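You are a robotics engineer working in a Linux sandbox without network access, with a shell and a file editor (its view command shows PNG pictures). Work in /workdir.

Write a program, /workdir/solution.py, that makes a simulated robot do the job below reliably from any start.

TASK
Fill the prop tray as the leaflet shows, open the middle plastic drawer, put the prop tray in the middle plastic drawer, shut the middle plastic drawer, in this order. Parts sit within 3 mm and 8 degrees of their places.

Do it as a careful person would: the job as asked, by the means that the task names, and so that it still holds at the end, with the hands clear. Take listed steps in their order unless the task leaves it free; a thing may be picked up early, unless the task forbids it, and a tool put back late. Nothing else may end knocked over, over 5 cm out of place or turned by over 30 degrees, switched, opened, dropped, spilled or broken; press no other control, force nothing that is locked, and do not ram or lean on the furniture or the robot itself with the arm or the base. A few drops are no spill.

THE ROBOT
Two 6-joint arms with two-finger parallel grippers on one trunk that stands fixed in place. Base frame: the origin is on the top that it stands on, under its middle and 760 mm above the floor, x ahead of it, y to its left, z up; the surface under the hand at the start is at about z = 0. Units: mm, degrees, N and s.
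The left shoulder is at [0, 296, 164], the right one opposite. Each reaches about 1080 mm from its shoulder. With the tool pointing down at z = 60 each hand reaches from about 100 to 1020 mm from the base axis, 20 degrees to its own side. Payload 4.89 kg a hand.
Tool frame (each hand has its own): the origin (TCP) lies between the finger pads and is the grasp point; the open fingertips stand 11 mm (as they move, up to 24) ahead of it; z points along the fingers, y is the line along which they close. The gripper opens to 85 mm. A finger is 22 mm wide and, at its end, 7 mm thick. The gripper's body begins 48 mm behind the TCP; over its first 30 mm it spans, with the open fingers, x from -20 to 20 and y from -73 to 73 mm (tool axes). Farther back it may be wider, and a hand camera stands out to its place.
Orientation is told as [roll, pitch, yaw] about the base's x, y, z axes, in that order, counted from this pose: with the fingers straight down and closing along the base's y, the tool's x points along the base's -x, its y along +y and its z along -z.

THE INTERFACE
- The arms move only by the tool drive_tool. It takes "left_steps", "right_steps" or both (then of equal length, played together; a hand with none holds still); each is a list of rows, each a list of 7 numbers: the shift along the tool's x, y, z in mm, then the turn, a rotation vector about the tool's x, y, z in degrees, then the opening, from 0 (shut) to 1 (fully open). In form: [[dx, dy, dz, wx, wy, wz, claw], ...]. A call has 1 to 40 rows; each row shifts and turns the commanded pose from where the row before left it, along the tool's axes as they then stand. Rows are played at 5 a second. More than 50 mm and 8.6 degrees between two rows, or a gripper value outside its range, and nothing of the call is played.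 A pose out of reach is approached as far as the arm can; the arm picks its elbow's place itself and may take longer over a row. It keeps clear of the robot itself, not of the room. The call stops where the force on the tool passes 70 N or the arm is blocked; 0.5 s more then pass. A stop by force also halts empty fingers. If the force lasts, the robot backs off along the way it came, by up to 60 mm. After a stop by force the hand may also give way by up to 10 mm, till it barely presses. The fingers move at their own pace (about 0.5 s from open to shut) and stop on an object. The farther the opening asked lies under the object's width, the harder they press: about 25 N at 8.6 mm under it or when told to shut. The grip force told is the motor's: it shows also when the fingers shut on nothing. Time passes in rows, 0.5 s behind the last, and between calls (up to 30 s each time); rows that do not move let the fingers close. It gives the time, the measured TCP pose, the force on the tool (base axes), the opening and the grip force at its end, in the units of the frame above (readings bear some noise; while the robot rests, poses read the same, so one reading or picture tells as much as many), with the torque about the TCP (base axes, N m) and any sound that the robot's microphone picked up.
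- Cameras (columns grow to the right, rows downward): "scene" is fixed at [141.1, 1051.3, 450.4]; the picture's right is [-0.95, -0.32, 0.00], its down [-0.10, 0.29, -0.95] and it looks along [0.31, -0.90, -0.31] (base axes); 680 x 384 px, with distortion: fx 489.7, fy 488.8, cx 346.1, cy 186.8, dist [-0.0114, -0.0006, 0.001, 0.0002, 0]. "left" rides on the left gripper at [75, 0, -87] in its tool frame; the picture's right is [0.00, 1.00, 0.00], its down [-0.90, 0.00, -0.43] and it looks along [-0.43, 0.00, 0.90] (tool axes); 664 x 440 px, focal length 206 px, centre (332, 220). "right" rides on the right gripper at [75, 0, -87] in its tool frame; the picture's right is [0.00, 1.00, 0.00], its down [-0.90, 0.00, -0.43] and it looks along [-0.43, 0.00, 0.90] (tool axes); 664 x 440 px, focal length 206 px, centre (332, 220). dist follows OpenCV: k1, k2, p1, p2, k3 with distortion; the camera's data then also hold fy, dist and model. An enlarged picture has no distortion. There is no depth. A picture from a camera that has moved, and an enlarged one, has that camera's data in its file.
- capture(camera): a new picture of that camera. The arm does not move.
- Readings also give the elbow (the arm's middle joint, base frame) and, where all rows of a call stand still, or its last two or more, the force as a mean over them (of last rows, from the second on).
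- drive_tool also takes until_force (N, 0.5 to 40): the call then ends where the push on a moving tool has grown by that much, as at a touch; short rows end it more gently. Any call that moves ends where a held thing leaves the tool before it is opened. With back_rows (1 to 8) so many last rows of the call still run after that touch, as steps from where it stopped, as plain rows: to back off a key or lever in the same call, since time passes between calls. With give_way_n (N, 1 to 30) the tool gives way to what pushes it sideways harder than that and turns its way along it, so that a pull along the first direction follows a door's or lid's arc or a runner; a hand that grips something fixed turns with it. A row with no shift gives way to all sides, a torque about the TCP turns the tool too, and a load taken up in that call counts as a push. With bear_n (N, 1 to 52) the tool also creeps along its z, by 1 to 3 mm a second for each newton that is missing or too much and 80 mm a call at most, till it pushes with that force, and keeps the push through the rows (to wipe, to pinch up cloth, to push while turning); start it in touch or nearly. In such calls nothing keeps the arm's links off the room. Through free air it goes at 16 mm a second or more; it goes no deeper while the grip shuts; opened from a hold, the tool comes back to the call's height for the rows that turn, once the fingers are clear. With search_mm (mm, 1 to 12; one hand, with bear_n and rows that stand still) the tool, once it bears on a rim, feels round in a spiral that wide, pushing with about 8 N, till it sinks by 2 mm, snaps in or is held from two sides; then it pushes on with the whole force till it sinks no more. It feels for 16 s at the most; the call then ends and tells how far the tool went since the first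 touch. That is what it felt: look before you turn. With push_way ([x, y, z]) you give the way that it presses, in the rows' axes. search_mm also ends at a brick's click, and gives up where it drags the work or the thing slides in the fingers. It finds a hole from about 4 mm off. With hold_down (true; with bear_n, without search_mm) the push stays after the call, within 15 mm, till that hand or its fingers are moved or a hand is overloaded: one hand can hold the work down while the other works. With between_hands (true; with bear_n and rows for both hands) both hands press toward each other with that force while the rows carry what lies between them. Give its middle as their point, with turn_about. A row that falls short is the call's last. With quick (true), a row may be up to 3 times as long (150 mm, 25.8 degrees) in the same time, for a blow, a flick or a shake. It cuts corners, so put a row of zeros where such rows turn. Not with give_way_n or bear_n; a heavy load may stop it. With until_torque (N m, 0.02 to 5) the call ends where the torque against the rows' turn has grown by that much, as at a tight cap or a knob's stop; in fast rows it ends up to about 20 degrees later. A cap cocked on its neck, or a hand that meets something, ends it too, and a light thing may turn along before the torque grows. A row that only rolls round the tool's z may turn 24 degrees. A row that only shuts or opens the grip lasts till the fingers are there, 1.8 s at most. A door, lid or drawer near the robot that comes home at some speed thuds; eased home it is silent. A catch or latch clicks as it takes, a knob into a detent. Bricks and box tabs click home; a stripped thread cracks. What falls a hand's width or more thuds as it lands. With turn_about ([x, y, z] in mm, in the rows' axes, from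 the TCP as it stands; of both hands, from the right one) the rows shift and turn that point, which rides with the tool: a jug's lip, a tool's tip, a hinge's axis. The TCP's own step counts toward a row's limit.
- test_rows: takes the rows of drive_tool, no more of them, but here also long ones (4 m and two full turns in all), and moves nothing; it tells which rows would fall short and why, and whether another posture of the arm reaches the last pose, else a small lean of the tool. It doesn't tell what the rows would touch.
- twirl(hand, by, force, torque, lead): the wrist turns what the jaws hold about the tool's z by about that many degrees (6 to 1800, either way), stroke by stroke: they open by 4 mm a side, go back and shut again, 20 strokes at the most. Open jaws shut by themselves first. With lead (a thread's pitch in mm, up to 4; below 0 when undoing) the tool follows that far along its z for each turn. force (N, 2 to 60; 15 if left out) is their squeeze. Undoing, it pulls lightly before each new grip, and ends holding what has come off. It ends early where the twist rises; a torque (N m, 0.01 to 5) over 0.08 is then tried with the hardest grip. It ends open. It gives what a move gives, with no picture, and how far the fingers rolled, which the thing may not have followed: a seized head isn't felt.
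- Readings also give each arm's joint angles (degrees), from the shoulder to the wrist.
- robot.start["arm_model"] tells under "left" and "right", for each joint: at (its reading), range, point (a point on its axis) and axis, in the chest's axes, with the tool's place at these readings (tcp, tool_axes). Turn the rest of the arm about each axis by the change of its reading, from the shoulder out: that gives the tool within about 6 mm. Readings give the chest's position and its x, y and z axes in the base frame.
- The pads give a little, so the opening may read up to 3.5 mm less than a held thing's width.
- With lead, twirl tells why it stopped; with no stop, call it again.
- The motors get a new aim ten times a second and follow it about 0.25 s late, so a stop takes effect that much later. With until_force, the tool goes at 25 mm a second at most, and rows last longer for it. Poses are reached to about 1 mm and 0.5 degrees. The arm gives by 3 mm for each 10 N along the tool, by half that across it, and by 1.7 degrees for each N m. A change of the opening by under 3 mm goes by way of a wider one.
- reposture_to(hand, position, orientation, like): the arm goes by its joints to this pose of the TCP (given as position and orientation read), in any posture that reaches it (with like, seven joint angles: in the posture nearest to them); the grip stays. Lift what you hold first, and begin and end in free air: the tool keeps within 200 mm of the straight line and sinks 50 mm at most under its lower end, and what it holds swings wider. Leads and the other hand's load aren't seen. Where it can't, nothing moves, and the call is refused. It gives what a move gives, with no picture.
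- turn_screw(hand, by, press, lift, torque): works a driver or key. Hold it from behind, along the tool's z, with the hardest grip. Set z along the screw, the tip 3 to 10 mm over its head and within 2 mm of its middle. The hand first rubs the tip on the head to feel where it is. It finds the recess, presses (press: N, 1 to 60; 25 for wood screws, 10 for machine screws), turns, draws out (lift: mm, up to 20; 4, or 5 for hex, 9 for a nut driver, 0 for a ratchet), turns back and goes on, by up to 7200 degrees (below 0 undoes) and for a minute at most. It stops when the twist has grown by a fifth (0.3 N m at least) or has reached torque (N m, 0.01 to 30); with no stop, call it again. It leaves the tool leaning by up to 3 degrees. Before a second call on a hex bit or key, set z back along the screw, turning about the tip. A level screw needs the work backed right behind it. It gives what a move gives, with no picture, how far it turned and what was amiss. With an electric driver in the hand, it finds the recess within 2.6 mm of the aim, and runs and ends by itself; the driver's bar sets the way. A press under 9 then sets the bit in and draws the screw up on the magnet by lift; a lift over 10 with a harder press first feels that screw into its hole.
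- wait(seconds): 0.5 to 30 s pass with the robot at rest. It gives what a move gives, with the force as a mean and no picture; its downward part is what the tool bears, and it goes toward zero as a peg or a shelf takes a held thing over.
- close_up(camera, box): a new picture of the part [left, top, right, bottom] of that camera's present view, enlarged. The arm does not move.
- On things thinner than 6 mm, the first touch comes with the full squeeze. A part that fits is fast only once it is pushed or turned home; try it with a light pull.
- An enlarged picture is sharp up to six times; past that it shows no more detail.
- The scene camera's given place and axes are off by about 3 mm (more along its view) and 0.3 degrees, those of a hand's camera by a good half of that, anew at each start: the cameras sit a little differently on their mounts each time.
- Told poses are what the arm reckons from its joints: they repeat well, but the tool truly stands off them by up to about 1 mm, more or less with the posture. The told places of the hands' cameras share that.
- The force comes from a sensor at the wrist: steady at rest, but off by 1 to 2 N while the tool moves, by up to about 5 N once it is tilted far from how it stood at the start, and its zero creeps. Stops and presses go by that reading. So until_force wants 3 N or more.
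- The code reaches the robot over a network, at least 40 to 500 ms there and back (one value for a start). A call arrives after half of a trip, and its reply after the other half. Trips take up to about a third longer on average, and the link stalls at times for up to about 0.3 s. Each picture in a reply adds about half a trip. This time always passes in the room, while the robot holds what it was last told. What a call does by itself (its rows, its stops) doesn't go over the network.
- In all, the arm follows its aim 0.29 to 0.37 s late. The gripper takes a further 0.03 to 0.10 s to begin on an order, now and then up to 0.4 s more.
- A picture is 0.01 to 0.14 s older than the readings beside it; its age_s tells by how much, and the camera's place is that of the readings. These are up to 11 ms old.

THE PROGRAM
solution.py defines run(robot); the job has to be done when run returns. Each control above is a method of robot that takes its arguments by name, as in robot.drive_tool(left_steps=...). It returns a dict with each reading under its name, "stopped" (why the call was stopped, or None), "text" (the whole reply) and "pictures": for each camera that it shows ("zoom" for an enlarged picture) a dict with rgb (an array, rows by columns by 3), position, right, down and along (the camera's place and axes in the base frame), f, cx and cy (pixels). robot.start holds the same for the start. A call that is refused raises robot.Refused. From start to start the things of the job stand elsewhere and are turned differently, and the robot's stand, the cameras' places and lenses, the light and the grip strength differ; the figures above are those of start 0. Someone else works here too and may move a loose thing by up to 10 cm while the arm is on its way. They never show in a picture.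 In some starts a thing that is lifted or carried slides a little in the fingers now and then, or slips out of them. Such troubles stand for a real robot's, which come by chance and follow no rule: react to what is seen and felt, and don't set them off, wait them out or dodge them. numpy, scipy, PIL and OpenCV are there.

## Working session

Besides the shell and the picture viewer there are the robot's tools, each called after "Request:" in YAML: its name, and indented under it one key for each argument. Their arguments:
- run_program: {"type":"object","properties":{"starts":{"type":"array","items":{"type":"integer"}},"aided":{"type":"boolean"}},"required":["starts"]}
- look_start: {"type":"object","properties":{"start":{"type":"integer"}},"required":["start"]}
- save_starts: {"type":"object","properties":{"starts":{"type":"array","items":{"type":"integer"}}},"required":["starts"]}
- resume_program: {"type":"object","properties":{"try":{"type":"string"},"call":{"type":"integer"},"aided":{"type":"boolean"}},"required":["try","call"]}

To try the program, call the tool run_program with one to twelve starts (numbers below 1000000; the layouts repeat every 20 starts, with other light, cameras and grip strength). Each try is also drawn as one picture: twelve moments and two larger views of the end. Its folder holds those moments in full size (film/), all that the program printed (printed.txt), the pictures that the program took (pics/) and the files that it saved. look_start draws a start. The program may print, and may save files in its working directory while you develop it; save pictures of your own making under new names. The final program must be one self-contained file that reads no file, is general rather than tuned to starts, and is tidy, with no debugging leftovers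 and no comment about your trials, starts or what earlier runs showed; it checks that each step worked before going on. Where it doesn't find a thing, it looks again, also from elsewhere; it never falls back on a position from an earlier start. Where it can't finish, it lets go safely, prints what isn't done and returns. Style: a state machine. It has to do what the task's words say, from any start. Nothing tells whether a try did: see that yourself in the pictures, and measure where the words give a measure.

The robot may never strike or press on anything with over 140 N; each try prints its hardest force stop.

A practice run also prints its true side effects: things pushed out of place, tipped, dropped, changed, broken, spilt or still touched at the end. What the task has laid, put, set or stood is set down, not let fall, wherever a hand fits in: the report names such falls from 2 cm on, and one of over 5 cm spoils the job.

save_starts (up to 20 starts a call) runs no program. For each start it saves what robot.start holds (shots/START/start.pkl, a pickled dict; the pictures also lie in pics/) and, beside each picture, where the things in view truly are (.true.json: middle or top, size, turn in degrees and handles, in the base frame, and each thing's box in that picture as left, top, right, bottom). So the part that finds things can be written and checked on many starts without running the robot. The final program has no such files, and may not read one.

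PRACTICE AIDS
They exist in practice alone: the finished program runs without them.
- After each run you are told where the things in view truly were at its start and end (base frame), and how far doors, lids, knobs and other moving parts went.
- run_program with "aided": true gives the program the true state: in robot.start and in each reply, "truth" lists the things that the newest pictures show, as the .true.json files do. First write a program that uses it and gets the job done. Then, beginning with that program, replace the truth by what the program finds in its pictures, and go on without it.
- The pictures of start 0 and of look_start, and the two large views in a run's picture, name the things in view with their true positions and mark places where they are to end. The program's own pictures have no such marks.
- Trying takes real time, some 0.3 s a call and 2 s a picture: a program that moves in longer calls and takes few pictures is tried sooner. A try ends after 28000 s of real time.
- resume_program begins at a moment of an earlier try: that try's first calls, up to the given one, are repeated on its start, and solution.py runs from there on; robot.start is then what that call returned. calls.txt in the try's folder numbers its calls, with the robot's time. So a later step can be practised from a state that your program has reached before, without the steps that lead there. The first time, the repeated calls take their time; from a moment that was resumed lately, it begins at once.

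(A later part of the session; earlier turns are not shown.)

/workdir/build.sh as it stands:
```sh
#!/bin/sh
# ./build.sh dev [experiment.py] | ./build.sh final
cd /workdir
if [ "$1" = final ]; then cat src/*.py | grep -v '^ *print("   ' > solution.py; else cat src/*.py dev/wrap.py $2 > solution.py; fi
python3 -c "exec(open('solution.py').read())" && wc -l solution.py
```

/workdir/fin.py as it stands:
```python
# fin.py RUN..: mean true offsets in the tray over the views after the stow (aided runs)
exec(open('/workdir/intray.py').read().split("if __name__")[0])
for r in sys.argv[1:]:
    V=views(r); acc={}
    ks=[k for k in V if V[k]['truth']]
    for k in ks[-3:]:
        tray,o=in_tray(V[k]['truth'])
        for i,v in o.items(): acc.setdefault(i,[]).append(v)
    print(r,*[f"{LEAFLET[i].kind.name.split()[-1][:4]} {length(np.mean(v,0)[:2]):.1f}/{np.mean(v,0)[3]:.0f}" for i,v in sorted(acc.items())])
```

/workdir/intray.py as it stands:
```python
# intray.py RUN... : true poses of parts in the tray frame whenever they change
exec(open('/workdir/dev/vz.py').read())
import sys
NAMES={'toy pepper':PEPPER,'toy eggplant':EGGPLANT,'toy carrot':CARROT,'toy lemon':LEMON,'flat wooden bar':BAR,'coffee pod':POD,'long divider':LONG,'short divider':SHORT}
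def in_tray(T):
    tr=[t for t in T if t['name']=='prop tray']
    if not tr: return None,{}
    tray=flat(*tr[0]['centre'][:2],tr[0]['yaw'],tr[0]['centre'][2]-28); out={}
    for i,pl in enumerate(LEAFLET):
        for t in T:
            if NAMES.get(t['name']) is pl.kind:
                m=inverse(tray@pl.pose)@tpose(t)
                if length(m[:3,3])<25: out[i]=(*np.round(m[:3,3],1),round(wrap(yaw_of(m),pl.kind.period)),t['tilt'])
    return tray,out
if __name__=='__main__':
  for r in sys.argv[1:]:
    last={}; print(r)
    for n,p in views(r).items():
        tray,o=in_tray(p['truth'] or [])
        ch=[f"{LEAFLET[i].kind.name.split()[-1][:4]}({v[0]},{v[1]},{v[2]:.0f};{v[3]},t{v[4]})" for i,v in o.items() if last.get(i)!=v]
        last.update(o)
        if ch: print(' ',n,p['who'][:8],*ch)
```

Request:
run_program:
  starts: [2011,4017,4057,4086,4154,4019]
  aided: true

```text
start 2011: the program ran to its end; ended at 609 s after 288 calls; force stops 0; side effects: none; picture: runs/068_start2011/film.png
truly, at the start (base frame, mm): prop tray middle [279.0, -20.0, 28.0], turned -92.0 degrees; long divider middle [478.0, 64.0, 22.0], turned -96.0 degrees; long divider middle [523.0, 60.0, 22.0], turned -96.0 degrees; short divider middle [568.0, 55.0, 22.0], turned -96.0 degrees; toy carrot middle [254.0, -210.0, 20.0], turned -7.0 degrees; toy eggplant middle [246.0, -356.0, 16.0], turned 76.0 degrees; toy pepper middle [601.0, -340.0, 22.0], turned -109.0 degrees; toy lemon middle [335.0, -407.0, 25.0], turned 142.0 degrees; flat wooden bar middle [691.0, -332.0, 8.0], turned 40.0 degrees; coffee pod middle [528.0, -510.0, 22.0], turned -25.0 degrees; toy carrot middle [457.0, 193.0, 20.0], turned 168.0 degrees; toy eggplant middle [310.0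, 168.0, 16.0], turned 111.0 degrees; toy lemon middle [471.0, 348.0, 25.0], turned -174.0 degrees; coffee pod middle [247.0, 280.0, 22.0], turned 103.0 degrees; middle plastic drawer middle [787.0, -511.0, 136.0], slid to 0.0 (shut 0.0, open 210.0); middle plastic drawer inside top [762.0, -470.0, 122.0], turned -148.0 degrees
truly, at the end (base frame, mm): prop tray middle [762.0, -471.0, 150.0], turned -148.0 degrees; long divider middle [781.0, -425.0, 136.0], turned -148.0 degrees; long divider middle [812.0, -473.0, 136.0], turned -148.0 degrees; short divider middle [692.0, -480.0, 136.0], turned -148.0 degrees; toy carrot middle [254.0, -210.0, 20.0], turned -7.0 degrees; toy eggplant middle [246.0, -356.0, 16.0], turned 76.0 degrees; toy pepper middle [827.0, -499.0, 149.0], turned -148.0 degrees; toy lemon middle [335.0, -407.0, 25.0], turned 142.0 degrees; flat wooden bar middle [707.0, -506.0, 134.0], turned 32.0 degrees; coffee pod middle [738.0, -554.0, 149.0], turned -174.0 degrees; toy carrot middle [766.0, -400.0, 146.0], turned -148.0 degrees; toy eggplant middle [797.0, -451.0, 142.0], turned -148.0 degrees; toy lemon middle [676.0, -458.0, 152.0], turned -150.0 degrees; coffee pod middle [247.0, 280.0, 22.0], turned 103.0 degrees; middle plastic drawer middle [787.0, -513.0, 136.0], slid to -0.0 (shut 0.0, open 210.0); middle plastic drawer inside top [762.0, -473.0, 122.0], turned -148.0 degrees
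truly, parts that move: middle plastic drawer slides from 0 (shut) to 210 (open) mm: 0 at the start, 0 to 203.1 on the way, -0 at the end
PICK: the coffee pod is not where it was
The job is done.

start 4017: the program ran to its end; ended at 590 s after 272 calls; force stops 0; side effects: none; picture: runs/068_start4017/film.png
truly, at the start (base frame, mm): prop tray middle [289.0, -6.0, 28.0], turned -89.0 degrees; long divider middle [456.0, 67.0, 22.0], turned -94.0 degrees; long divider middle [501.0, 64.0, 22.0], turned -94.0 degrees; short divider middle [546.0, 61.0, 22.0], turned -94.0 degrees; toy carrot middle [449.0, -479.0, 20.0], turned -148.0 degrees; toy eggplant middle [350.0, -237.0, 16.0], turned -10.0 degrees; toy pepper middle [618.0, -384.0, 22.0], turned -102.0 degrees; toy lemon middle [268.0, -470.0, 25.0], turned 69.0 degrees; flat wooden bar middle [666.0, -233.0, 8.0], turned 29.0 degrees; coffee pod middle [489.0, -50.0, 22.0], turned -86.0 degrees; toy carrot middle [305.0, 205.0, 20.0], turned -168.0 degrees; toy eggplant middle [473.0, 297.0, 16.0], turned 37.0 degrees; toy lemon middle [344.0, 436.0, 25.0], turned 165.0 degrees; coffee pod middle [329.0, 344.0, 22.0], turned 102.0 degrees; middle plastic drawer middle [802.0, -501.0, 136.0], slid to 0.0 (shut 0.0, open 210.0); middle plastic drawer inside top [765.0, -471.0, 122.0], turned -130.0 degrees
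truly, at the end (base frame, mm): prop tray middle [765.0, -471.0, 150.0], turned -130.0 degrees; long divider middle [770.0, -421.0, 136.0], turned -130.0 degrees; long divider middle [813.0, -458.0, 136.0], turned -130.0 degrees; short divider middle [703.0, -502.0, 136.0], turned -130.0 degrees; toy carrot middle [449.0, -479.0, 20.0], turned -148.0 degrees; toy eggplant middle [791.0, -440.0, 142.0], turned -129.0 degrees; toy pepper middle [835.0, -476.0, 149.0], turned -130.0 degrees; toy lemon middle [268.0, -470.0, 25.0], turned 69.0 degrees; flat wooden bar middle [724.0, -520.0, 134.0], turned 49.0 degrees; coffee pod middle [770.0, -557.0, 149.0], turned 149.0 degrees; toy carrot middle [748.0, -403.0, 146.0], turned -129.0 degrees; toy eggplant middle [473.0, 297.0, 16.0], turned 37.0 degrees; toy lemon middle [682.0, -483.0, 152.0], turned 48.0 degrees; coffee pod middle [329.0, 344.0, 22.0], turned 102.0 degrees; middle plastic drawer middle [803.0, -502.0, 136.0], slid to -0.0 (shut 0.0, open 210.0); middle plastic drawer inside top [766.0, -472.0, 122.0], turned -130.0 degrees
truly, parts that move: middle plastic drawer slides from 0 (shut) to 210 (open) mm: 0 at the start, 0 to 202.9 on the way, -0 at the end
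The job is done.

start 4057: the program ran to its end; ended at 677 s after 274 calls; force stops 0; side effects: none; picture: runs/068_start4057/film.png
truly, at the start (base frame, mm): prop tray middle [289.0, -6.0, 28.0], turned -89.0 degrees; long divider middle [456.0, 67.0, 22.0], turned -94.0 degrees; long divider middle [501.0, 64.0, 22.0], turned -94.0 degrees; short divider middle [546.0, 61.0, 22.0], turned -94.0 degrees; toy carrot middle [449.0, -479.0, 20.0], turned -148.0 degrees; toy eggplant middle [350.0, -237.0, 16.0], turned -10.0 degrees; toy pepper middle [618.0, -384.0, 22.0], turned -102.0 degrees; toy lemon middle [268.0, -470.0, 25.0], turned 69.0 degrees; flat wooden bar middle [666.0, -233.0, 8.0], turned 29.0 degrees; coffee pod middle [489.0, -50.0, 22.0], turned -86.0 degrees; toy carrot middle [305.0, 205.0, 20.0], turned -168.0 degrees; toy eggplant middle [473.0, 297.0, 16.0], turned 37.0 degrees; toy lemon middle [344.0, 436.0, 25.0], turned 165.0 degrees; coffee pod middle [329.0, 344.0, 22.0], turned 102.0 degrees; middle plastic drawer middle [802.0, -501.0, 136.0], slid to 0.0 (shut 0.0, open 210.0); middle plastic drawer inside top [765.0, -471.0, 122.0], turned -130.0 degrees
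truly, at the end (base frame, mm): prop tray middle [766.0, -472.0, 150.0], turned -129.0 degrees; long divider middle [770.0, -421.0, 136.0], turned -129.0 degrees; long divider middle [814.0, -458.0, 136.0], turned -129.0 degrees; short divider middle [703.0, -502.0, 136.0], turned -130.0 degrees; toy carrot middle [449.0, -479.0, 20.0], turned -148.0 degrees; toy eggplant middle [350.0, -237.0, 16.0], turned -10.0 degrees; toy pepper middle [836.0, -476.0, 149.0], turned -129.0 degrees; toy lemon middle [268.0, -470.0, 25.0], turned 69.0 degrees; flat wooden bar middle [724.0, -521.0, 134.0], turned 50.0 degrees; coffee pod middle [770.0, -558.0, 149.0], turned -177.0 degrees; toy carrot middle [748.0, -403.0, 146.0], turned -129.0 degrees; toy eggplant middle [791.0, -440.0, 142.0], turned -129.0 degrees; toy lemon middle [680.0, -484.0, 152.0], turned 51.0 degrees; coffee pod middle [329.0, 344.0, 22.0], turned 102.0 degrees; middle plastic drawer middle [803.0, -503.0, 136.0], slid to -0.0 (shut 0.0, open 210.0); middle plastic drawer inside top [766.0, -473.0, 122.0], turned -129.0 degrees
truly, parts that move: middle plastic drawer slides from 0 (shut) to 210 (open) mm: 0 at the start, 0 to 203.3 on the way, -0 at the end; top plastic drawer slides from 0 (shut) to 210 (open) mm: 0 at the start, 0 to 0.2 on the way, 0.2 at the end
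The job is done.

start 4086: the program ran to its end; ended at 571 s after 275 calls; force stops 0; side effects: none; picture: runs/068_start4086/film.png
truly, at the start (base frame, mm): prop tray middle [251.0, 74.0, 28.0], turned -57.0 degrees; long divider middle [454.0, 66.0, 22.0], turned -75.0 degrees; long divider middle [498.0, 77.0, 22.0], turned -75.0 degrees; short divider middle [541.0, 89.0, 22.0], turned -75.0 degrees; toy carrot middle [248.0, -282.0, 20.0], turned 98.0 degrees; toy eggplant middle [353.0, -168.0, 16.0], turned -57.0 degrees; toy pepper middle [579.0, -305.0, 22.0], turned -106.0 degrees; toy lemon middle [375.0, -400.0, 25.0], turned 46.0 degrees; flat wooden bar middle [643.0, -147.0, 8.0], turned -76.0 degrees; coffee pod middle [575.0, -134.0, 22.0], turned -2.0 degrees; toy carrot middle [241.0, 316.0, 20.0], turned -75.0 degrees; toy eggplant middle [448.0, 324.0, 16.0], turned -94.0 degrees; toy lemon middle [329.0, 294.0, 25.0], turned -102.0 degrees; coffee pod middle [303.0, 447.0, 22.0], turned 101.0 degrees; middle plastic drawer middle [807.0, -458.0, 136.0], slid to 0.0 (shut 0.0, open 210.0); middle plastic drawer inside top [788.0, -414.0, 122.0], turned -157.0 degrees
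truly, at the end (base frame, mm): prop tray middle [787.0, -413.0, 150.0], turned -157.0 degrees; long divider middle [814.0, -370.0, 136.0], turned -157.0 degrees; long divider middle [836.0, -423.0, 136.0], turned -157.0 degrees; short divider middle [718.0, -412.0, 136.0], turned -157.0 degrees; toy carrot middle [803.0, -343.0, 146.0], turned -157.0 degrees; toy eggplant middle [353.0, -168.0, 16.0], turned -57.0 degrees; toy pepper middle [847.0, -450.0, 149.0], turned -156.0 degrees; toy lemon middle [375.0, -400.0, 25.0], turned 46.0 degrees; flat wooden bar middle [729.0, -437.0, 134.0], turned -156.0 degrees; coffee pod middle [751.0, -491.0, 149.0], turned -20.0 degrees; toy eggplant middle [825.0, -398.0, 142.0], turned -157.0 degrees; toy lemon middle [706.0, -386.0, 152.0], turned 23.0 degrees; coffee pod middle [303.0, 447.0, 22.0], turned 101.0 degrees; middle plastic drawer middle [807.0, -459.0, 136.0], slid to -0.0 (shut 0.0, open 210.0); middle plastic drawer inside top [788.0, -415.0, 122.0], turned -157.0 degrees; marker cap middle [453.0, -313.0, 10.0], turned -124.0 degrees
truly, parts that move: middle plastic drawer slides from 0 (shut) to 210 (open) mm: 0 at the start, 0 to 203.3 on the way, -0 at the end; top plastic drawer slides from 0 (shut) to 210 (open) mm: 0 at the start, 0 to 0.2 on the way, 0.2 at the end
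The job is done.

start 4154: the program ran to its end; ended at 3534 s after 1834 calls; force stops 0; side effects: none; picture: runs/068_start4154/film.png
truly, at the start (base frame, mm): prop tray middle [252.0, -18.0, 28.0], turned 37.0 degrees; long divider middle [460.0, 81.0, 22.0], turned -109.0 degrees; long divider middle [503.0, 67.0, 22.0], turned -109.0 degrees; short divider middle [545.0, 52.0, 22.0], turned -109.0 degrees; toy carrot middle [356.0, -426.0, 20.0], turned 81.0 degrees; toy eggplant middle [252.0, -226.0, 16.0], turned -159.0 degrees; toy pepper middle [614.0, -199.0, 22.0], turned 149.0 degrees; toy lemon middle [446.0, -481.0, 25.0], turned 31.0 degrees; flat wooden bar middle [574.0, -368.0, 8.0], turned -54.0 degrees; coffee pod middle [320.0, -312.0, 22.0], turned 152.0 degrees; toy carrot middle [327.0, 330.0, 20.0], turned 115.0 degrees; toy eggplant middle [261.0, 205.0, 16.0], turned 134.0 degrees; toy lemon middle [475.0, 216.0, 25.0], turned -150.0 degrees; coffee pod middle [408.0, 370.0, 22.0], turned -3.0 degrees; middle plastic drawer middle [802.0, -483.0, 136.0], slid to 0.0 (shut 0.0, open 210.0); middle plastic drawer inside top [761.0, -458.0, 122.0], turned -122.0 degrees
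truly, at the end (base frame, mm): prop tray middle [250.0, -19.0, 28.0], turned 38.0 degrees; long divider middle [236.0, -66.0, 14.0], turned -142.0 degrees; long divider middle [200.0, -21.0, 14.0], turned -142.0 degrees; short divider middle [319.0, -2.0, 14.0], turned -142.0 degrees; toy carrot middle [253.0, -89.0, 24.0], turned 33.0 degrees; toy eggplant middle [219.0, -44.0, 20.0], turned 38.0 degrees; toy pepper middle [183.0, 1.0, 26.0], turned 38.0 degrees; toy lemon middle [446.0, -481.0, 25.0], turned 31.0 degrees; flat wooden bar middle [301.0, 20.0, 12.0], turned 38.0 degrees; coffee pod middle [320.0, -312.0, 22.0], turned 152.0 degrees; toy carrot middle [327.0, 330.0, 20.0], turned 115.0 degrees; toy eggplant middle [261.0, 205.0, 16.0], turned 134.0 degrees; toy lemon middle [336.0, -25.0, 29.0], turned -142.0 degrees; coffee pod middle [265.0, 67.0, 26.0], turned -67.0 degrees; middle plastic drawer middle [636.0, -313.0, 136.0], slid to 210.0 (shut 0.0, open 210.0); middle plastic drawer inside top [600.0, -281.0, 122.0], turned -132.0 degrees
truly, parts that move: middle plastic drawer slides from 0 (shut) to 210 (open) mm: 0 at the start, 0 to 210 on the way, 210 at the end
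STOW: stopped in row 12 (right hand): the held thing left the tool
STOW: stopped in row 14 (right hand): the force on the tool changed by as much as was asked
STOW: the cabinet is not made out
STOW: the cabinet is not made out
STOW: the cabinet is not made out
STOW: the cabinet is not made out
STOW: the cabinet is not made out
STOW: the cabinet is not made out
STOW: the cabinet is not made out
STOW: the cabinet is not made out
STOW: the cabinet is not made out
STOW: the cabinet is not made out
STOW: the cabinet is not made out
STOW: the cabinet is not made out
STOW: the cabinet is not made out
STOW: the cabinet is not made out
STOW: the cabinet is not made out
STOW: the cabinet is not made out
STOW: the cabinet is not made out
STOW: the cabinet is not made out
STOW: the cabinet is not made out
STOW: the cabinet is not made out
STOW: the cabinet is not made out
STOW: the cabinet is not made out
STOW: the cabinet is not made out
STOW: the cabinet is not made out
STOW: the cabinet is not made out
STOW: the cabinet is not made out
STOW: the cabinet is not made out
STOW: the cabinet is not made out
STOW: the cabinet is not made out
STOW: the cabinet is not made out
STOW: the cabinet is not made out
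STOW: the cabinet is not made out
STOW: the cabinet is not made out
STOW: the cabinet is not made out
STOW: the cabinet is not made out
STOW: the cabinet is not made out
STOW: the cabinet is not made out
STOW: the cabinet is not made out
STOW: the cabinet is not made out
STOW: the cabinet is not made out
STOW: the cabinet is not made out
STOW: the cabinet is not made out
STOW: the cabinet is not made out
STOW: the cabinet is not made out
STOW: the cabinet is not made out
STOW: the cabinet is not made out
STOW: the cabinet is not made out
STOW: the cabinet is not made out
STOW: the cabinet is not made out
STOW: the cabinet is not made out
STOW: the cabinet is not made out
STOW: the cabinet is not made out
STOW: the cabinet is not made out
STOW: the cabinet is not made out
STOW: the cabinet is not made out
Not done: the tray is not in the drawer; the drawer is not shut

start 4019: the program ran to its end; ended at 628 s after 304 calls; force stops 0; side effects: none; picture: runs/068_start4019/film.png
truly, at the start (base frame, mm): prop tray middle [313.0, -57.0, 28.0], turned -5.0 degrees; long divider middle [478.0, 26.0, 22.0], turned -93.0 degrees; long divider middle [523.0, 23.0, 22.0], turned -93.0 degrees; short divider middle [568.0, 21.0, 22.0], turned -93.0 degrees; toy carrot middle [428.0, -469.0, 20.0], turned -2.0 degrees; toy eggplant middle [304.0, -347.0, 16.0], turned -23.0 degrees; toy pepper middle [659.0, -359.0, 22.0], turned -139.0 degrees; toy lemon middle [319.0, -483.0, 25.0], turned 102.0 degrees; flat wooden bar middle [708.0, 66.0, 8.0], turned -112.0 degrees; coffee pod middle [587.0, -232.0, 22.0], turned 86.0 degrees; toy carrot middle [424.0, 256.0, 20.0], turned 64.0 degrees; toy eggplant middle [458.0, 141.0, 16.0], turned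 168.0 degrees; toy lemon middle [343.0, 131.0, 25.0], turned -87.0 degrees; coffee pod middle [248.0, 117.0, 22.0], turned -10.0 degrees; middle plastic drawer middle [795.0, -528.0, 136.0], slid to 0.0 (shut 0.0, open 210.0); middle plastic drawer inside top [766.0, -490.0, 122.0], turned -142.0 degrees
truly, at the end (base frame, mm): prop tray middle [765.0, -490.0, 150.0], turned -142.0 degrees; long divider middle [780.0, -442.0, 136.0], turned 38.0 degrees; long divider middle [816.0, -487.0, 136.0], turned 38.0 degrees; short divider middle [697.0, -507.0, 136.0], turned -142.0 degrees; toy carrot middle [428.0, -469.0, 20.0], turned -2.0 degrees; toy eggplant middle [304.0, -347.0, 16.0], turned -23.0 degrees; toy pepper middle [833.0, -511.0, 149.0], turned -142.0 degrees; toy lemon middle [679.0, -485.0, 152.0], turned -143.0 degrees; flat wooden bar middle [715.0, -530.0, 134.0], turned 38.0 degrees; coffee pod middle [751.0, -575.0, 149.0], turned 85.0 degrees; toy carrot middle [762.0, -419.0, 146.0], turned -142.0 degrees; toy eggplant middle [798.0, -465.0, 142.0], turned -142.0 degrees; toy lemon middle [343.0, 131.0, 25.0], turned -87.0 degrees; coffee pod middle [248.0, 117.0, 22.0], turned -10.0 degrees; middle plastic drawer middle [796.0, -529.0, 136.0], slid to -0.0 (shut 0.0, open 210.0); middle plastic drawer inside top [766.0, -491.0, 122.0], turned -142.0 degrees
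truly, parts that move: middle plastic drawer slides from 0 (shut) to 210 (open) mm: 0 at the start, 0 to 204.5 on the way, -0 at the end; top plastic drawer slides from 0 (shut) to 210 (open) mm: 0 at the start, 0 to 0.2 on the way, 0.2 at the end
The job is done.
```

```bash
cd /workdir; ./build.sh final; cp solution.py dev/final_068.py; cp -r src dev/src_068; python3 fin.py 068_start2011 068_start4017 068_start4057 068_start4086 068_start4019; n=$(grep -n "state OPEN" runs/068_start4154/log.txt | head -1 | cut -d: -f1); tail -n +$n runs/068_start4154/log.txt | grep -v "     off" | grep -v "sits" | cut -c1-210 | grep -v "^#.*\(pick\|put_in_place\|adjust\|travel\|roll_back\)" | head -120
```

```text
2110 solution.py
068_start2011 divi 0.7/0 divi 0.2/0 divi 0.5/0 eggp 1.7/0 pepp 0.6/0 carr 0.5/0 bar 1.1/0 pod 0.3/0 lemo 2.1/-2
068_start4017 divi 0.1/0 divi 0.7/0 divi 1.2/0 eggp 0.5/1 pepp 0.8/0 carr 0.9/1 bar 0.1/-1 pod 2.0/0 lemo 2.3/-2
068_start4057 divi 0.2/0 divi 0.9/-0 divi 1.3/-1 eggp 0.8/0 pepp 0.6/0 carr 1.1/0 bar 1.8/-1 pod 0.5/0 lemo 1.5/0
068_start4086 divi 0.9/0 divi 0.5/0 divi 1.0/0 eggp 0.7/0 pepp 0.7/1 carr 1.1/0 bar 1.2/1 pod 0.4/0 lemo 1.0/0
068_start4019 divi 1.0/0 divi 0.6/0 divi 0.3/0 eggp 0.4/0 pepp 0.9/0 carr 0.4/0 bar 0.7/0 pod 1.0/0 lemo 0.7/-1
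   state OPEN
#255 pic open_drawer/locate_cabinet/look_down_front
   cabinet [ 0.26 -0.53 -0.05  0.87]
#257 464.3 open_drawer/bring/grip l n2  [380.0, 429.5, 400.3] [0.0, -0.3, -0.3] F [-0.2, -0.1, -0.6] T [0.02, -0.05, 0.03] gap 38.0 0.1 
#259 474.3 open_drawer/feel_to l n9 {'until_force': 5.0} [643.2, -384.2, 191.0] [69.9, -0.2, -121.5] F [2.0, -0.8, -1.6] T [-0.12, -0.14, -0.05] gap 38.0 0.1 
#260 476.7 open_drawer/grip l n2  [643.5, -384.5, 190.9] [70.1, -0.1, -121.5] F [2.4, -0.8, -2.0] T [-0.11, -0.2, -0.1] gap 9.2 27.8 
#261 482.4 open_drawer/glide l n24 {'until_force': 15} [555.4, -330.6, 191.2] [70.3, -0.1, -121.5] F [3.4, -1.3, -1.5] T [-0.11, -0.27, -0.12] gap 9.2 28.0 
#262 488.0 open_drawer/glide l n24 {'until_force': 15} [467.7, -278.0, 191.0] [70.2, -0.1, -121.4] F [3.6, -1.1, -1.4] T [-0.12, -0.28, -0.09] gap 9.2 27.5 
#263 490.2 open_drawer/grip l n2  [467.4, -277.5, 191.5] [70.1, 0.1, -121.4] F [2.4, -0.7, -1.5] T [-0.12, -0.12, -0.1] gap 38.4 0.1 
#264 491.6 open_drawer l n3  [435.2, -258.4, 204.2] [70.2, 0.1, -121.4] F [2.4, -0.8, -1.3] T [-0.1, -0.1, -0.09] gap 38.4 0.1 
   state STOW
#267 pic stow/locate_drawer ('middle plastic drawer', [627.0, -377.0, 136.0], 202.7, None)
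   drawer [ 0.19 -0.19  0.01  0.85]
#269 pic stow/grip_tray/locate_tray
   tray [-0.43  0.22  0.01  1.    0.78]
#270 508.8 stow/grip_tray r n7  [268.7, -4.8, 94.3] [0.1, -0.1, 127.4] F [-0.5, 0.7, 0.6] T [-0.11, -0.06, 0.01] gap 20.0 0.0 
#271 510.6 stow/grip_tray/come_down/feel_to r n5 {'until_force': 5.0} [269.0, -4.7, 69.4] [0.1, 0.0, 127.4] F [-0.2, 0.4, 0.6] T [-0.03, -0.02, 0.02] gap 20.0 0.1 
#272 512.0 stow/grip_tray/come_down/feel_to r n3 {'until_force': 5.0} [269.0, -4.6, 54.7] [0.1, 0.0, 127.4] F [-0.3, 0.6, 0.9] T [-0.07, -0.03, 0.04] gap 20.0 0.0 
#273 513.4 stow/grip_tray/grip r n2  [269.0, -4.7, 54.9] [0.1, 0.0, 127.3] F [-0.2, -0.1, 0.8] T [-0.01, 0.01, -0.08] gap 6.0 27.2 
#274 516.3 stow/carry_tray/glide r n24  [268.4, -4.7, 94.5] [0.1, 0.0, 127.4] F [-0.2, 0.5, 0.7] T [-0.06, -0.01, 0.02] gap 0.0 22.6 stopped in row 12 (right hand): the held thing left the tool; the commanded p
   stowed [451.06 151.86  82.67]
#275 517.6 stow/carry_tray/let_go/grip r n2  [268.4, -4.7, 94.6] [0.1, 0.0, 127.4] F [0.1, 0.7, 0.5] T [-0.08, 0.03, 0.02] gap 12.0 0.1 
#276 520.0 stow/carry_tray/let_go r n8  [268.5, -4.8, 144.2] [0.1, 0.0, 127.4] F [-0.2, 0.8, 0.1] T [-0.1, 0.0, 0.02] gap 12.0 0.1 
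STOW: stopped in row 12 (right hand): the held thing left the tool
   state RECOVER
#277 521.5 recover/grip r n2  [268.6, -4.8, 144.1] [0.1, 0.0, 127.4] F [-0.4, 0.7, 0.2] T [-0.1, -0.04, 0.02] gap 16.0 0.0 
#278 524.0 recover/glide r n7 {'until_force': 15} [269.3, -4.3, 184.1] [0.1, 0.0, 127.4] F [-0.3, 0.3, 0.1] T [-0.03, -0.02, 0.01] gap 16.0 0.1 
   state SURVEY
#280 530.4 survey/bring/grip l n2  [379.2, 429.1, 400.8] [0.1, -0.1, 0.0] F [0.3, -0.7, -0.1] T [0.08, 0.01, 0.0] gap 85.2 0.0 
#282 pic survey ('long divider', [235.0, -66.0, 14.0], -143.0, 0) ('short divider', [319.0, -2.0, 14.0], -143.0, 0) ('toy carrot', [253.0, -88.0, 24.0], 38.0, 0) ('toy eggplant', [219.0, -43.0, 20.0], 38.0, 0) 
#284 pic survey
#286 540.8 survey/bring/grip r n2  [400.1, -380.3, 399.4] [-0.2, 0.0, -0.1] F [0.2, 1.1, 0.1] T [-0.14, 0.05, 0.03] gap 85.2 0.0 
#288 pic survey
#290 pic survey
   state INSPECT
#292 pic inspect/locate_tray
   tray [-0.63 -1.75 -0.06  1.    0.62]
   state STOW
#294 pic stow/locate_drawer
   drawer [ 0.03 -0.33  0.03  0.84]
#296 pic stow/grip_tray/locate_tray
   tray [-1.14  0.64  0.    1.    0.76]
#297 564.1 stow/grip_tray r n7  [268.7, -4.5, 94.6] [0.2, -0.2, 127.6] F [0.2, 0.9, 0.4] T [-0.14, 0.06, 0.03] gap 20.0 0.1 
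#298 566.1 stow/grip_tray/come_down/feel_to r n6 {'until_force': 5.0} [269.1, -4.3, 69.3] [0.1, -0.2, 127.6] F [0.2, 0.5, 0.5] T [-0.06, 0.06, 0.03] gap 20.0 0.0 
#299 567.5 stow/grip_tray/come_down/feel_to r n3 {'until_force': 5.0} [268.0, -4.5, 54.4] [0.1, -0.2, 127.6] F [-0.1, 0.2, 0.5] T [-0.01, 0.05, 0.03] gap 20.0 0.1 
#300 568.8 stow/grip_tray/grip r n2  [268.0, -4.5, 54.6] [0.1, -0.2, 127.5] F [0.5, 0.9, 0.3] T [0.08, 0.16, -0.03] gap 6.0 26.8 
#301 574.4 stow/carry_tray/glide r n24  [269.7, -4.0, 158.4] [0.1, -0.2, 127.6] F [0.0, 0.5, -3.0] T [-0.02, -0.04, 0.03] gap 6.0 27.3 
#302 580.0 stow/carry_tray/glide r n24  [269.6, -4.3, 261.8] [0.0, -0.2, 127.6] F [0.0, 0.1, -3.2] T [0.02, -0.03, -0.01] gap 6.0 27.4 
#303 587.8 stow/carry_tray/glide r n35  [350.7, -48.5, 263.5] [-0.3, 0.0, 95.7] F [-0.7, 0.5, -2.7] T [-0.06, -0.13, 0.02] gap 6.0 27.2 
#304 595.6 stow/carry_tray/glide r n35  [421.2, -108.2, 263.1] [-0.3, 0.0, 63.5] F [0.1, 0.8, -2.5] T [-0.13, 0.02, 0.03] gap 6.0 27.0 
#305 603.4 stow/carry_tray/glide r n35  [479.4, -181.5, 262.5] [-0.3, -0.1, 31.8] F [0.0, 0.9, -2.5] T [-0.15, 0.01, 0.02] gap 6.0 27.1 
#306 611.2 stow/carry_tray/glide r n35  [523.6, -265.0, 262.4] [-0.2, 0.0, -0.1] F [0.5, 0.8, -2.5] T [-0.16, 0.1, 0.02] gap 6.0 26.9 
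#307 619.0 stow/carry_tray/glide r n35  [549.8, -355.7, 261.4] [0.1, 0.1, -31.4] F [-0.3, 0.8, -2.3] T [-0.02, -0.01, -0.01] gap 6.0 27.0 
#308 pic stow/carry_tray ('prop tray', [561.0, -336.0, 216.0], -121.0, 1) ('long divider', [558.0, -287.0, 202.0], 59.0, 1) ('long divider', [607.0, -316.0, 201.0], 59.0, 1) ('short divider', [503.0, -377.0, 20
   carried [ -0.23  -0.41 -10.17 -11.38   0.05  -0.16   0.16   0.26]
#309 622.1 stow/carry_tray/glide r n10 {'until_force': 5} [575.0, -369.5, 248.4] [0.1, -0.2, -31.4] F [-0.3, 0.7, -2.6] T [-0.16, -0.04, 0.02] gap 6.0 27.3 
#310 625.6 stow/carry_tray/glide r n14 {'until_force': 5} [574.2, -369.8, 200.2] [0.3, -0.3, -31.4] F [-0.2, 0.5, -3.0] T [-0.13, 0.04, 0.03] gap 6.0 27.6 stopped in row 14 (right hand): the force on the tool c
#311 629.0 stow/carry_tray/glide r n13  [574.5, -369.5, 249.0] [-0.3, -0.1, -31.4] F [-0.2, 0.5, -3.0] T [-0.09, 0.0, 0.0] gap 6.0 27.9 
#312 631.8 stow/carry_tray/glide r n10  [550.9, -355.1, 261.9] [-0.1, 0.1, -31.4] F [0.2, 0.3, -2.8] T [-0.07, 0.07, 0.0] gap 6.0 27.1 
#313 633.4 stow/carry_tray/glide r n4  [550.9, -355.3, 262.8] [-0.1, 0.1, -31.4] F [-0.1, 0.8, -2.8] T [-0.13, 0.03, 0.0] gap 6.0 27.5 
#314 641.1 stow/carry_tray/glide r n35  [523.2, -265.3, 263.3] [-0.1, -0.2, -0.1] F [0.2, -0.2, -2.4] T [-0.07, 0.02, 0.01] gap 6.0 27.1 
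#315 649.0 stow/carry_tray/glide r n35  [479.7, -180.9, 262.4] [-0.1, 0.1, 31.6] F [0.1, 0.6, -2.7] T [-0.1, 0.0, 0.01] gap 6.0 26.9 
#316 656.8 stow/carry_tray/glide r n35  [421.5, -107.9, 262.7] [0.2, -0.2, 63.5] F [0.2, 0.6, -2.8] T [-0.1, 0.01, 0.02] gap 6.0 27.4 
#317 664.5 stow/carry_tray/glide r n35  [349.7, -48.9, 263.0] [0.2, -0.1, 95.6] F [0.5, 0.4, -2.9] T [-0.04, 0.04, 0.0] gap 6.0 27.1 
#318 672.3 stow/carry_tray/glide r n35  [270.1, -3.9, 262.6] [0.1, 0.1, 127.3] F [0.4, 0.5, -2.6] T [-0.02, 0.04, 0.03] gap 6.0 27.1 
#319 677.5 stow/carry_tray/glide r n22  [269.9, -4.1, 168.6] [0.1, 0.1, 127.8] F [0.4, 0.4, -2.7] T [-0.02, 0.04, 0.01] gap 6.0 27.2 
#320 682.7 stow/carry_tray/glide r n22  [268.1, -4.9, 75.1] [0.2, -0.1, 127.8] F [0.3, 0.5, -1.2] T [0.0, 0.15, 0.04] gap 6.0 27.2 
#321 684.4 stow/carry_tray r n26 {'until_force': 4} [268.1, -4.8, 73.4] [0.1, -0.4, 127.9] F [0.1, 0.7, -2.4] T [-0.1, -0.02, 0.0] gap 6.0 27.2 stopped in row 5 (right hand): the force on the tool changed by as
   stowed [451.95 151.85 101.89]
#322 685.7 stow/carry_tray/let_go/grip r n2  [268.1, -4.6, 73.4] [0.2, 0.1, 127.8] F [-0.2, 0.8, 0.1] T [-0.12, -0.01, 0.03] gap 18.0 0.0 
#323 688.1 stow/carry_tray/let_go r n8  [268.0, -4.9, 123.3] [0.2, 0.1, 127.8] F [0.1, 0.7, -0.4] T [-0.07, 0.03, 0.01] gap 18.0 0.1 
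STOW: stopped in row 14 (right hand): the force on the tool changed by as much as was asked
   state RECOVER
#324 689.3 recover/grip r n2  [268.0, -4.9, 123.2] [0.2, 0.1, 127.8] F [0.2, 0.7, -0.2] T [-0.07, 0.04, -0.01] gap 22.0 0.1 
#325 691.8 recover/glide r n7 {'until_force': 15} [267.7, -5.0, 163.1] [0.2, 0.1, 127.8] F [0.1, 0.5, -0.2] T [-0.07, 0.02, 0.01] gap 22.0 0.0 
   state SURVEY
#328 pic survey ('prop tray', [250.0, -19.0, 28.0], 38.0, 0) ('long divider', [236.0, -66.0, 14.0], -142.0, 0) ('long divider', [200.0, -21.0, 14.0], -142.0, 0) ('short divider', [319.0, -2.0, 14.0], -142.0, 3)
#330 pic survey
#332 pic survey
#334 pic survey
#336 713.8 survey/bring/grip r n2  [397.7, -380.0, 401.2] [-0.1, -0.1, -0.3] F [-0.1, 0.6, 0.4] T [-0.06, 0.01, 0.02] gap 85.2 0.0 
#338 pic survey
#340 pic survey
#342 pic survey
#344 pic survey
   state INSPECT
#346 pic inspect/locate_tray
   tray [-0.63 -2.04  0.01  1.    0.74]
   state ROLL_BACK
   state INSPECT
#354 749.2 inspect/go_over_tray/bring/grip r n2  [239.1, -44.2, 118.5] [0.0, 0.0, -50.7] F [0.2, 0.6, 0.0] T [-0.1, 0.06, 0.02] gap 85.2 0.0 
#356 pic inspect/locate_tray ('toy eggplant', [219.0, -44.0, 20.0], 38.0, 8)
   tray [-0.08 -0.07 -0.    1.    0.83]
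   state ADJUST
   adjust pepper [2.5 0.2 0.5]
   set [ 0.03 -0.52  0.51]
   state INSPECT
#367 772.7 inspect/go_over_tray/bring/grip r n2  [188.1, 4.3, 97.1] [0.2, -0.1, 37.8] F [0.5, 0.5, 0.3] T [-0.07, 0.08, 0.02] gap 85.2 0.1 
#369 pic inspect/locate_tray ('toy pepper', [183.0, 1.0, 26.0], 38.0, 0)
   tray [ 0.03  0.67 -0.01  1.    0.73]
   state ADJUST
   adjust carrot [1.2 6.4 4.9]
   set [-0.1   0.23  0.46]
   state INSPECT
#380 794.2 inspect/go_over_tray/bring/grip r n2  [266.3, -79.4, 97.6] [-0.1, 0.2, 38.2] F [0.3, 0.7, -0.2] T [-0.08, 0.06, 0.01] gap 85.2 0.1 
#382 pic inspect/locate_tray ('toy carrot', [253.0, -89.0, 24.0], 33.0, 22)
   tray [-0.15  0.08  0.03  1.    0.72]
   state ADJUST
   adjust wooden bar [2.8 0.7 0.2]
   state INSPECT
#390 812.2 inspect/go_over_tray/bring/grip r n2  [300.8, 20.4, 102.3] [0.1, -0.2, 38.2] F [0.2, 0.8, 0.3] T [-0.1, 0.06, 0.0] gap 84.8 0.0 
#392 pic inspect/locate_tray ('flat wooden bar', [301.0, 20.0, 12.0], 38.0, 0)
   tray [-0.1  -0.06  0.    1.    0.71]
   state ADJUST
   adjust lemon [-0.3  3.  -0.4]
   set [0.24 0.11 0.19]
   state INSPECT
#403 832.5 inspect/go_over_tray/bring/grip r n2  [335.8, -24.2, 96.2] [0.1, -0.2, 38.1] F [0.0, 0.8, -0.1] T [-0.12, 0.01, 0.01] gap 85.2 0.0 
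#405 pic inspect/locate_tray ('short divider', [319.0, -2.0, 14.0], -142.0, 0) ('toy lemon', [336.0, -25.0, 29.0], -142.0, 8)
   tray [ 0.28  0.09 -0.01  1.    0.72]
```

```bash
cd /workdir && n=$(grep -n "^#405 " runs/068_start4154/log.txt | head -1 | cut -d: -f1); tail -n +$n runs/068_start4154/log.txt | grep -v "     off" | grep -v "sits" | cut -c1-250 | head -14; grep -o "^#[0-9]* pic\|('middle plastic drawer', [^)]*)" runs/068_start4154/log.txt | grep -B1 drawer | grep -v "^--" | paste - - | head; awk '/^#325 /,/^#346 /' runs/068_start4154/log.txt | grep -v "     off" | cut -c1-200; cat src/30_arm.py
```

```text
#405 pic inspect/locate_tray ('short divider', [319.0, -2.0, 14.0], -142.0, 0) ('toy lemon', [336.0, -25.0, 29.0], -142.0, 8)
   tray [ 0.28  0.09 -0.01  1.    0.72]
   state STOW
#406 839.4 stow/locate_drawer/hover/bring_camera/bring/travel r n17  [577.5, -344.7, 330.8] [-0.2, 0.2, -31.4] F [0.2, 0.8, 0.5] T [-0.13, 0.06, 0.03] gap 85.2 0.0 
#407 pic stow/locate_drawer
   drawer [-13.53   7.65  12.68   0.06]
#408 842.1 cate_cabinet/look_down_front/hover/bring_camera/bring/travel r n8  [717.5, -429.7, 374.9] [-0.2, 0.2, -31.3] F [-0.2, 1.2, 0.3] T [-0.15, 0.01, 0.02] gap 85.2 0.0 
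#409 pic stow/locate_drawer/handle_out/locate_cabinet/look_down_front
   cabinet [-11.6   34.84  -3.05   0.16]
STOW: the cabinet is not made out
   state RECOVER
#410 843.6 recover/grip r n2  [717.5, -429.7, 374.9] [-0.2, 0.1, -31.4] F [-0.2, 1.4, 0.5] T [-0.18, 0.0, 0.03] gap 85.2 0.1 
#411 845.1 recover/glide r n4 {'until_force': 15} [717.5, -429.7, 374.8] [-0.2, 0.1, -31.4] F [-0.1, 1.3, 0.4] T [-0.16, 0.01, 0.02] gap 85.2 0.1 
   state SURVEY
#4 pic	('middle plastic drawer', [802.0, -483.0, 136.0], 0.0, None)
#267 pic	('middle plastic drawer', [627.0, -377.0, 136.0], 202.7, None)
#328 pic	('middle plastic drawer', [636.0, -313.0, 136.0], 210.0, None)
#325 691.8 recover/glide r n7 {'until_force': 15} [267.7, -5.0, 163.1] [0.2, 0.1, 127.8] F [0.1, 0.5, -0.2] T [-0.07, 0.02, 0.01] gap 22.0 0.0 
   state SURVEY
#326 696.6 survey/park/travel r n20  [397.7, -380.2, 400.2] [-0.1, -0.1, -0.4] F [0.2, 0.6, 0.3] T [-0.07, 0.06, 0.0] gap 22.0 0.2 
#327 699.3 survey/bring/travel l n9  [340.1, 239.8, 399.7] [0.1, -0.1, 0.0] F [0.3, -0.3, -0.4] T [0.01, 0.03, -0.01] gap 85.2 0.1 
#328 pic survey ('prop tray', [250.0, -19.0, 28.0], 38.0, 0) ('long divider', [236.0, -66.0, 14.0], -142.0, 0) ('long divider', [200.0, -21.0, 14.0], -142.0, 0) ('short divider', [319.0, -2.0, 14.0], 
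#329 702.2 survey/bring/travel l n9  [560.1, 214.5, 400.2] [0.1, -0.1, 0.0] F [-0.1, -0.1, 0.5] T [-0.01, -0.03, 0.01] gap 85.2 0.1 
#330 pic survey
#331 705.0 survey/bring/travel l n9  [419.5, 130.1, 399.8] [-0.1, 0.0, -45.2] F [0.7, 0.4, 0.3] T [-0.06, 0.08, 0.01] gap 85.2 0.1 
#332 pic survey
#333 708.9 survey/bring/travel l n14  [620.0, 299.4, 400.1] [-0.2, 0.0, 40.0] F [0.0, -0.4, -0.1] T [0.04, -0.03, 0.01] gap 85.2 0.1 
#334 pic survey
#335 712.2 survey/bring/park/travel l n11  [379.8, 430.4, 400.2] [-0.2, -0.1, -0.1] F [0.2, -0.5, 0.1] T [0.07, -0.01, 0.01] gap 85.2 0.1 
#336 713.8 survey/bring/grip r n2  [397.7, -380.0, 401.2] [-0.1, -0.1, -0.3] F [-0.1, 0.6, 0.4] T [-0.06, 0.01, 0.02] gap 85.2 0.0 
#337 716.0 survey/bring/travel r n7  [340.1, -239.8, 399.7] [-0.1, -0.1, -0.4] F [0.3, 0.8, 0.1] T [-0.11, 0.05, 0.02] gap 85.2 0.1 
#338 pic survey
#339 718.9 survey/bring/travel r n9  [560.6, -215.4, 400.6] [-0.1, 0.0, -0.3] F [-0.1, 0.4, 0.2] T [-0.05, 0.01, 0.02] gap 85.2 0.1 
#340 pic survey
#341 721.9 survey/bring/travel r n9  [420.2, -130.1, 400.3] [0.1, -0.1, 44.8] F [0.4, 0.5, 0.2] T [-0.07, 0.08, 0.02] gap 85.2 0.1 
#342 pic survey
#343 725.8 survey/bring/travel r n14  [619.4, -300.4, 400.3] [-0.1, 0.0, -40.0] F [-0.2, 1.3, 0.5] T [-0.19, 0.01, 0.03] gap 85.2 0.1 
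#344 pic survey
   state INSPECT
#345 731.4 inspect/go_over_tray/bring/travel r n17  [285.3, -45.7, 159.5] [-0.1, 0.0, -39.9] F [0.2, 0.7, 0.6] T [-0.07, 0.05, 0.02] gap 85.2 0.0 
#346 pic inspect/locate_tray
# ---------------------------------------------------------------- the arms and what they keep clear of

def cross(a, b):
    return np.array([a[1] * b[2] - a[2] * b[1], a[2] * b[0] - a[0] * b[2], a[0] * b[1] - a[1] * b[0]])


def balls(points, radius):
    """Rows of x, y, z and radius."""
    return np.column_stack([points, np.broadcast_to(radius, len(points))])


def moved(pose, spheres):
    return balls(apply(pose, spheres[:, :3]), spheres[:, 3])


def hand_balls(gap):
    """The gripper with its camera, in the tool's frame."""
    half, tip, knuckle = gap / 2, tip_reach(gap), -68 - gap / 4
    finger = [(7, half + 3.5, tip - 4, 4), (4, half + 6.5, tip - 13, 7), (4, half + 6.5, tip - 27, 7),
              (8, half + 8, tip - 47, 12), (6, half + 22, tip - 50, 10),
              (5, half / 2 + 41, (tip - 50 + knuckle) / 2, 11), (3, 54 + gap / 12, knuckle, 13)]
    body = [(0, -18, -78, 27), (0, 18, -78, 27), (0, 0, -118, 41), (0, 0, -150, 41), (0, 0, -182, 42),
            (0, 0, -214, 42), (82, 0, -101, 24), (52, 0, -116, 14), (-42, 0, -96, 20), (-42, 0, -116, 20)]
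    return np.array([(a * x, b * y, z, r) for x, y, z, r in finger for a in (-1, 1) for b in (-1, 1)] + body)


class Arm:
    """One arm, worked out as a right arm (the left one is its mirror image)."""

    def __init__(self, model, chest):
        points = np.array(model["point"]) + chest
        across = np.array(model["axis"][1])
        self.base = points[0]
        self.mirror = np.array([1.0, -np.sign(self.base[1]), 1.0])
        sideways = (points - self.base) @ across
        planar = points - np.outer(sideways, across)
        self.shoulder_side, self.elbow_side, self.wrist_side = np.abs(sideways[[1, 3, 5]])
        self.upper, self.fore = length(planar[3] - planar[1]), length(planar[4] - planar[3])
        to_tcp = np.array(model["tcp"]) + chest - points[5]
        self.wrist, self.tool = abs(to_tcp @ model["axis"][5]), abs(to_tcp @ model["axis"][6])
        self.limits = np.delete(np.array(model["range"], float), 2, axis=0) + (2, -2)
        self.limits[2], self.limits[4] = (10, 159), (20, 145)  # short of stretching out and of folding up
        self.flipped = False  # whether the wrist stands over a level tool, instead of hanging under it

    def posture(self, pose):
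        """The arm as balls with its tool at this pose, and the least travel left in a joint; None if out of reach."""
        x, z = pose[:3, 0] * self.mirror, pose[:3, 2] * self.mirror
        hub = (pose[:3, 3] - self.base) * self.mirror - self.tool * z
        radius = np.hypot(hub[0], hub[1])
        if radius < self.wrist_side + 30:
            return None
        pan = np.arctan2(hub[1], hub[0]) - np.arcsin(self.wrist_side / radius)
        out, side = np.array([np.cos(pan), np.sin(pan), 0.0]), np.array([-np.sin(pan), np.cos(pan), 0.0])
        link = unit(cross(side, z) if self.flipped else cross(z, side))
        wrist = hub - self.wrist * link
        r, h = wrist @ out, wrist[2]
        cosine = (r * r + h * h - self.upper ** 2 - self.fore ** 2) / (2 * self.upper * self.fore)
        if abs(cosine) > 1:
            return None
        bend = np.arccos(cosine)
        lean = np.arctan2(r, h) - np.arctan2(self.fore * np.sin(bend), self.upper + self.fore * cosine)
        joints = np.degrees([pan, lean, bend, lean + bend + np.arctan2(link[2], link @ out),
                             np.arccos(z @ side), np.arctan2(cross(link, -x) @ z, link @ -x)])
        travel = min((joints - self.limits[:, 0]).min(), (self.limits[:, 1] - joints).min())
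        elbow = self.upper * (np.sin(lean) * out + np.cos(lean) * UP)
        knee = r * out + h * UP + self.elbow_side * side
        chain = np.vstack([
            balls([hub, hub - 22 * z, (hub + wrist) / 2, wrist - 20 * link, (wrist + knee) / 2, knee - 20 * side], 50),
            balls(np.linspace(knee, elbow + self.elbow_side * side, 8), (46, 46, 46, 46, 46, 46, 52, 70)),
            balls(np.linspace(elbow, 0 * UP, 6) + self.shoulder_side * side, (78, 58, 58, 58, 58, 78)),
            balls([0 * UP, -100 * UP], 78)])
        return balls(chain[:, :3] * self.mirror + self.base, chain[:, 3]), travel


def spacing(first, second):
    """The least room between two sets of balls."""
    return (np.linalg.norm(first[:, None, :3] - second[:, :3], axis=2) - first[:, 3:] - second[:, 3]).min()


class Solid:
    """A convex obstacle."""
    FACETS = np.array([unit(v) for v in itertools.product(range(-2, 3), repeat=3) if 2 in np.abs(v)])

    def __init__(self, points, pose=np.eye(4)):
        self.normals = np.vstack([self.FACETS, ConvexHull(points).equations[:, :3]]) @ pose[:3, :3].T
        self.offsets = (apply(pose, points) @ self.normals.T).max(axis=0)

    def distances(self, points):
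        return (points @ self.normals.T - self.offsets).max(axis=1)

    def spacing(self, spheres):
        return (self.distances(spheres[:, :3]) - spheres[:, 3]).min()


def leeway(solids, spheres, poses):
    """The least room between any of the solids and these balls at any of the poses."""
    spheres = np.vstack([moved(pose, spheres) for pose in poses])
    return min(solid.spacing(spheres) for solid in solids)


CAMERA_POSTS = {"post": box((50, 225), (-780, -600), (0, 530)),  # they stand by the robot's trunk
                "mast": box((-200, 15), (-25, 25), (0, 900)),
                "foot": np.vstack([box((-200, 68), (-28, 28), (0, 86)), box((-35, 35), (-50, 50), (0, 48))])}
CLUTTER_TOP = 68.0  # nothing loose on the table is higher
NO_LOAD = np.zeros((0, 4))


def lean_and_twist(pose):
    """A tool's pose as a turn about the upright, followed by a lean (a rotation vector)."""
    axis = cross(-UP, pose[:3, 2])
    lean = unit(axis) * np.degrees(np.arctan2(length(axis), -pose[2, 2]))
    return lean, yaw_of(turn(*-lean) @ pose @ DOWN)


def shares(rows, ease=0):
    """How much of a way is done after each row; easing in and out takes so many rows more."""
    count = int(max(np.ceil(rows), 1)) + ease
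    paces = np.minimum(np.minimum(np.arange(count) + 1, count - np.arange(count)), ease + 1)
    return np.cumsum(paces) / paces.sum()


def blend(start, goal, share):
    return shift(*(goal - start)[:3, 3] * share) @ start @ turn(*rotation_of(inverse(start) @ goal) * share)


def straight(start, goal, step=30.0, angle=7.0):
    """Poses from start (left out) to goal."""
    return [blend(start, goal, share) for share in shares(max(apart(start, goal) / step, askew(start, goal) / angle))]


def swing(start, goal, centre, long_way):
    """Poses that lead round a centre from start (left out) to goal, easing in and out."""
    ends = []
    for pose in (start, goal):
        x, y, _ = pose[:3, 3] - centre
        lean, twist = lean_and_twist(pose)
        ends.append(np.array([np.hypot(x, y), np.arctan2(y, x), pose[2, 3], twist, *lean]))
    change = ends[1] - ends[0]
    change[3] = wrap(change[3]) - long_way * np.copysign(360, wrap(change[3]))
    far = length(change[:3] * (1, max(ends[0][0], ends[1][0]), 1))
    poses = []
    for share in shares(max(far / 40, (abs(change[3]) + length(change[4:])) / 8), 1):
        radius, bearing, z, twist, *lean = ends[0] + share * change
        poses.append(shift(centre[0] + radius * np.cos(bearing), centre[1] + radius * np.sin(bearing), z)
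                     @ turn(*lean) @ turn(z=twist) @ DOWN)
    return poses


class Room:
    """Tells where one hand may be, with its fingers as they stand and what it holds, and finds it a way."""

    def __init__(self, arm, other_arm, solids, gap=FULL_GAP, load=NO_LOAD):
        self.arm, self.other_arm, self.solids = arm, other_arm, list(solids)
        self.hand = np.vstack([hand_balls(gap), load])

    def lowest(self, pose):
        return (self.hand[:, :3] @ pose[2, :3] - self.hand[:, 3]).min() + pose[2, 3]

    def raised(self, pose, floor):
        return shift(z=max(0.0, floor - self.lowest(pose))) @ pose

    def clearance(self, pose):
        """The least room round hand and arm; the arm is asked for more, since it is known less well."""
        posture = self.arm.posture(pose)
        if posture is None:
            return -np.inf
        (arm, travel), hand = posture, moved(pose, self.hand)
        body = np.vstack([hand, arm + (0, 0, 0, 5)])
        return min(3 * travel, spacing(body, self.other_arm) - 20, spacing(hand, arm[6:]), spacing(arm[:6], arm[14:]),
                   (arm[:6, 2] - arm[:6, 3]).min() - CLUTTER_TOP, *(solid.spacing(body) for solid in self.solids))

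    def allows(self, poses, margin=8.0, floor=-np.inf):
        return all(self.lowest(pose) >= floor and self.clearance(pose) >= margin for pose in poses)

    def route(self, start, goal, floor=CLUTTER_TOP):
        """Poses that lead up, over and down from start to goal, as low as there is room; None if there are none."""
        if self.clearance(goal) < 0:
            return None
        tightest = min(self.clearance(start), self.clearance(goal), 24.0)
        margin = max(min(tightest / 2, tightest - 2), -15.0)
        twists = [lean_and_twist(pose)[1] for pose in (start, goal)]
        detours = [[]] + [[flat(x, np.copysign(y, self.arm.base[1]), twist) @ DOWN for twist in twists]
                          for x, y in ((360, 170), (420, 0))]
        for stops, extra in itertools.product(detours, (6, 60, 140, 240, 330)):
            corners = [self.raised(pose, floor + extra) for pose in (start, *stops, goal)]
            path, descent = straight(start, corners[0]), straight(corners[-1], goal)
            if not self.allows(path + descent, margin):
                continue
            for a, b in zip(corners, corners[1:]):
                legs = (swing(a, b, self.arm.base, long_way) for long_way in (False, True))
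                leg = next((leg for leg in legs if self.allows(leg, margin, floor)), None)
                if leg is None:
                    break
                path += leg
            else:
                return path + descent
        return None
```

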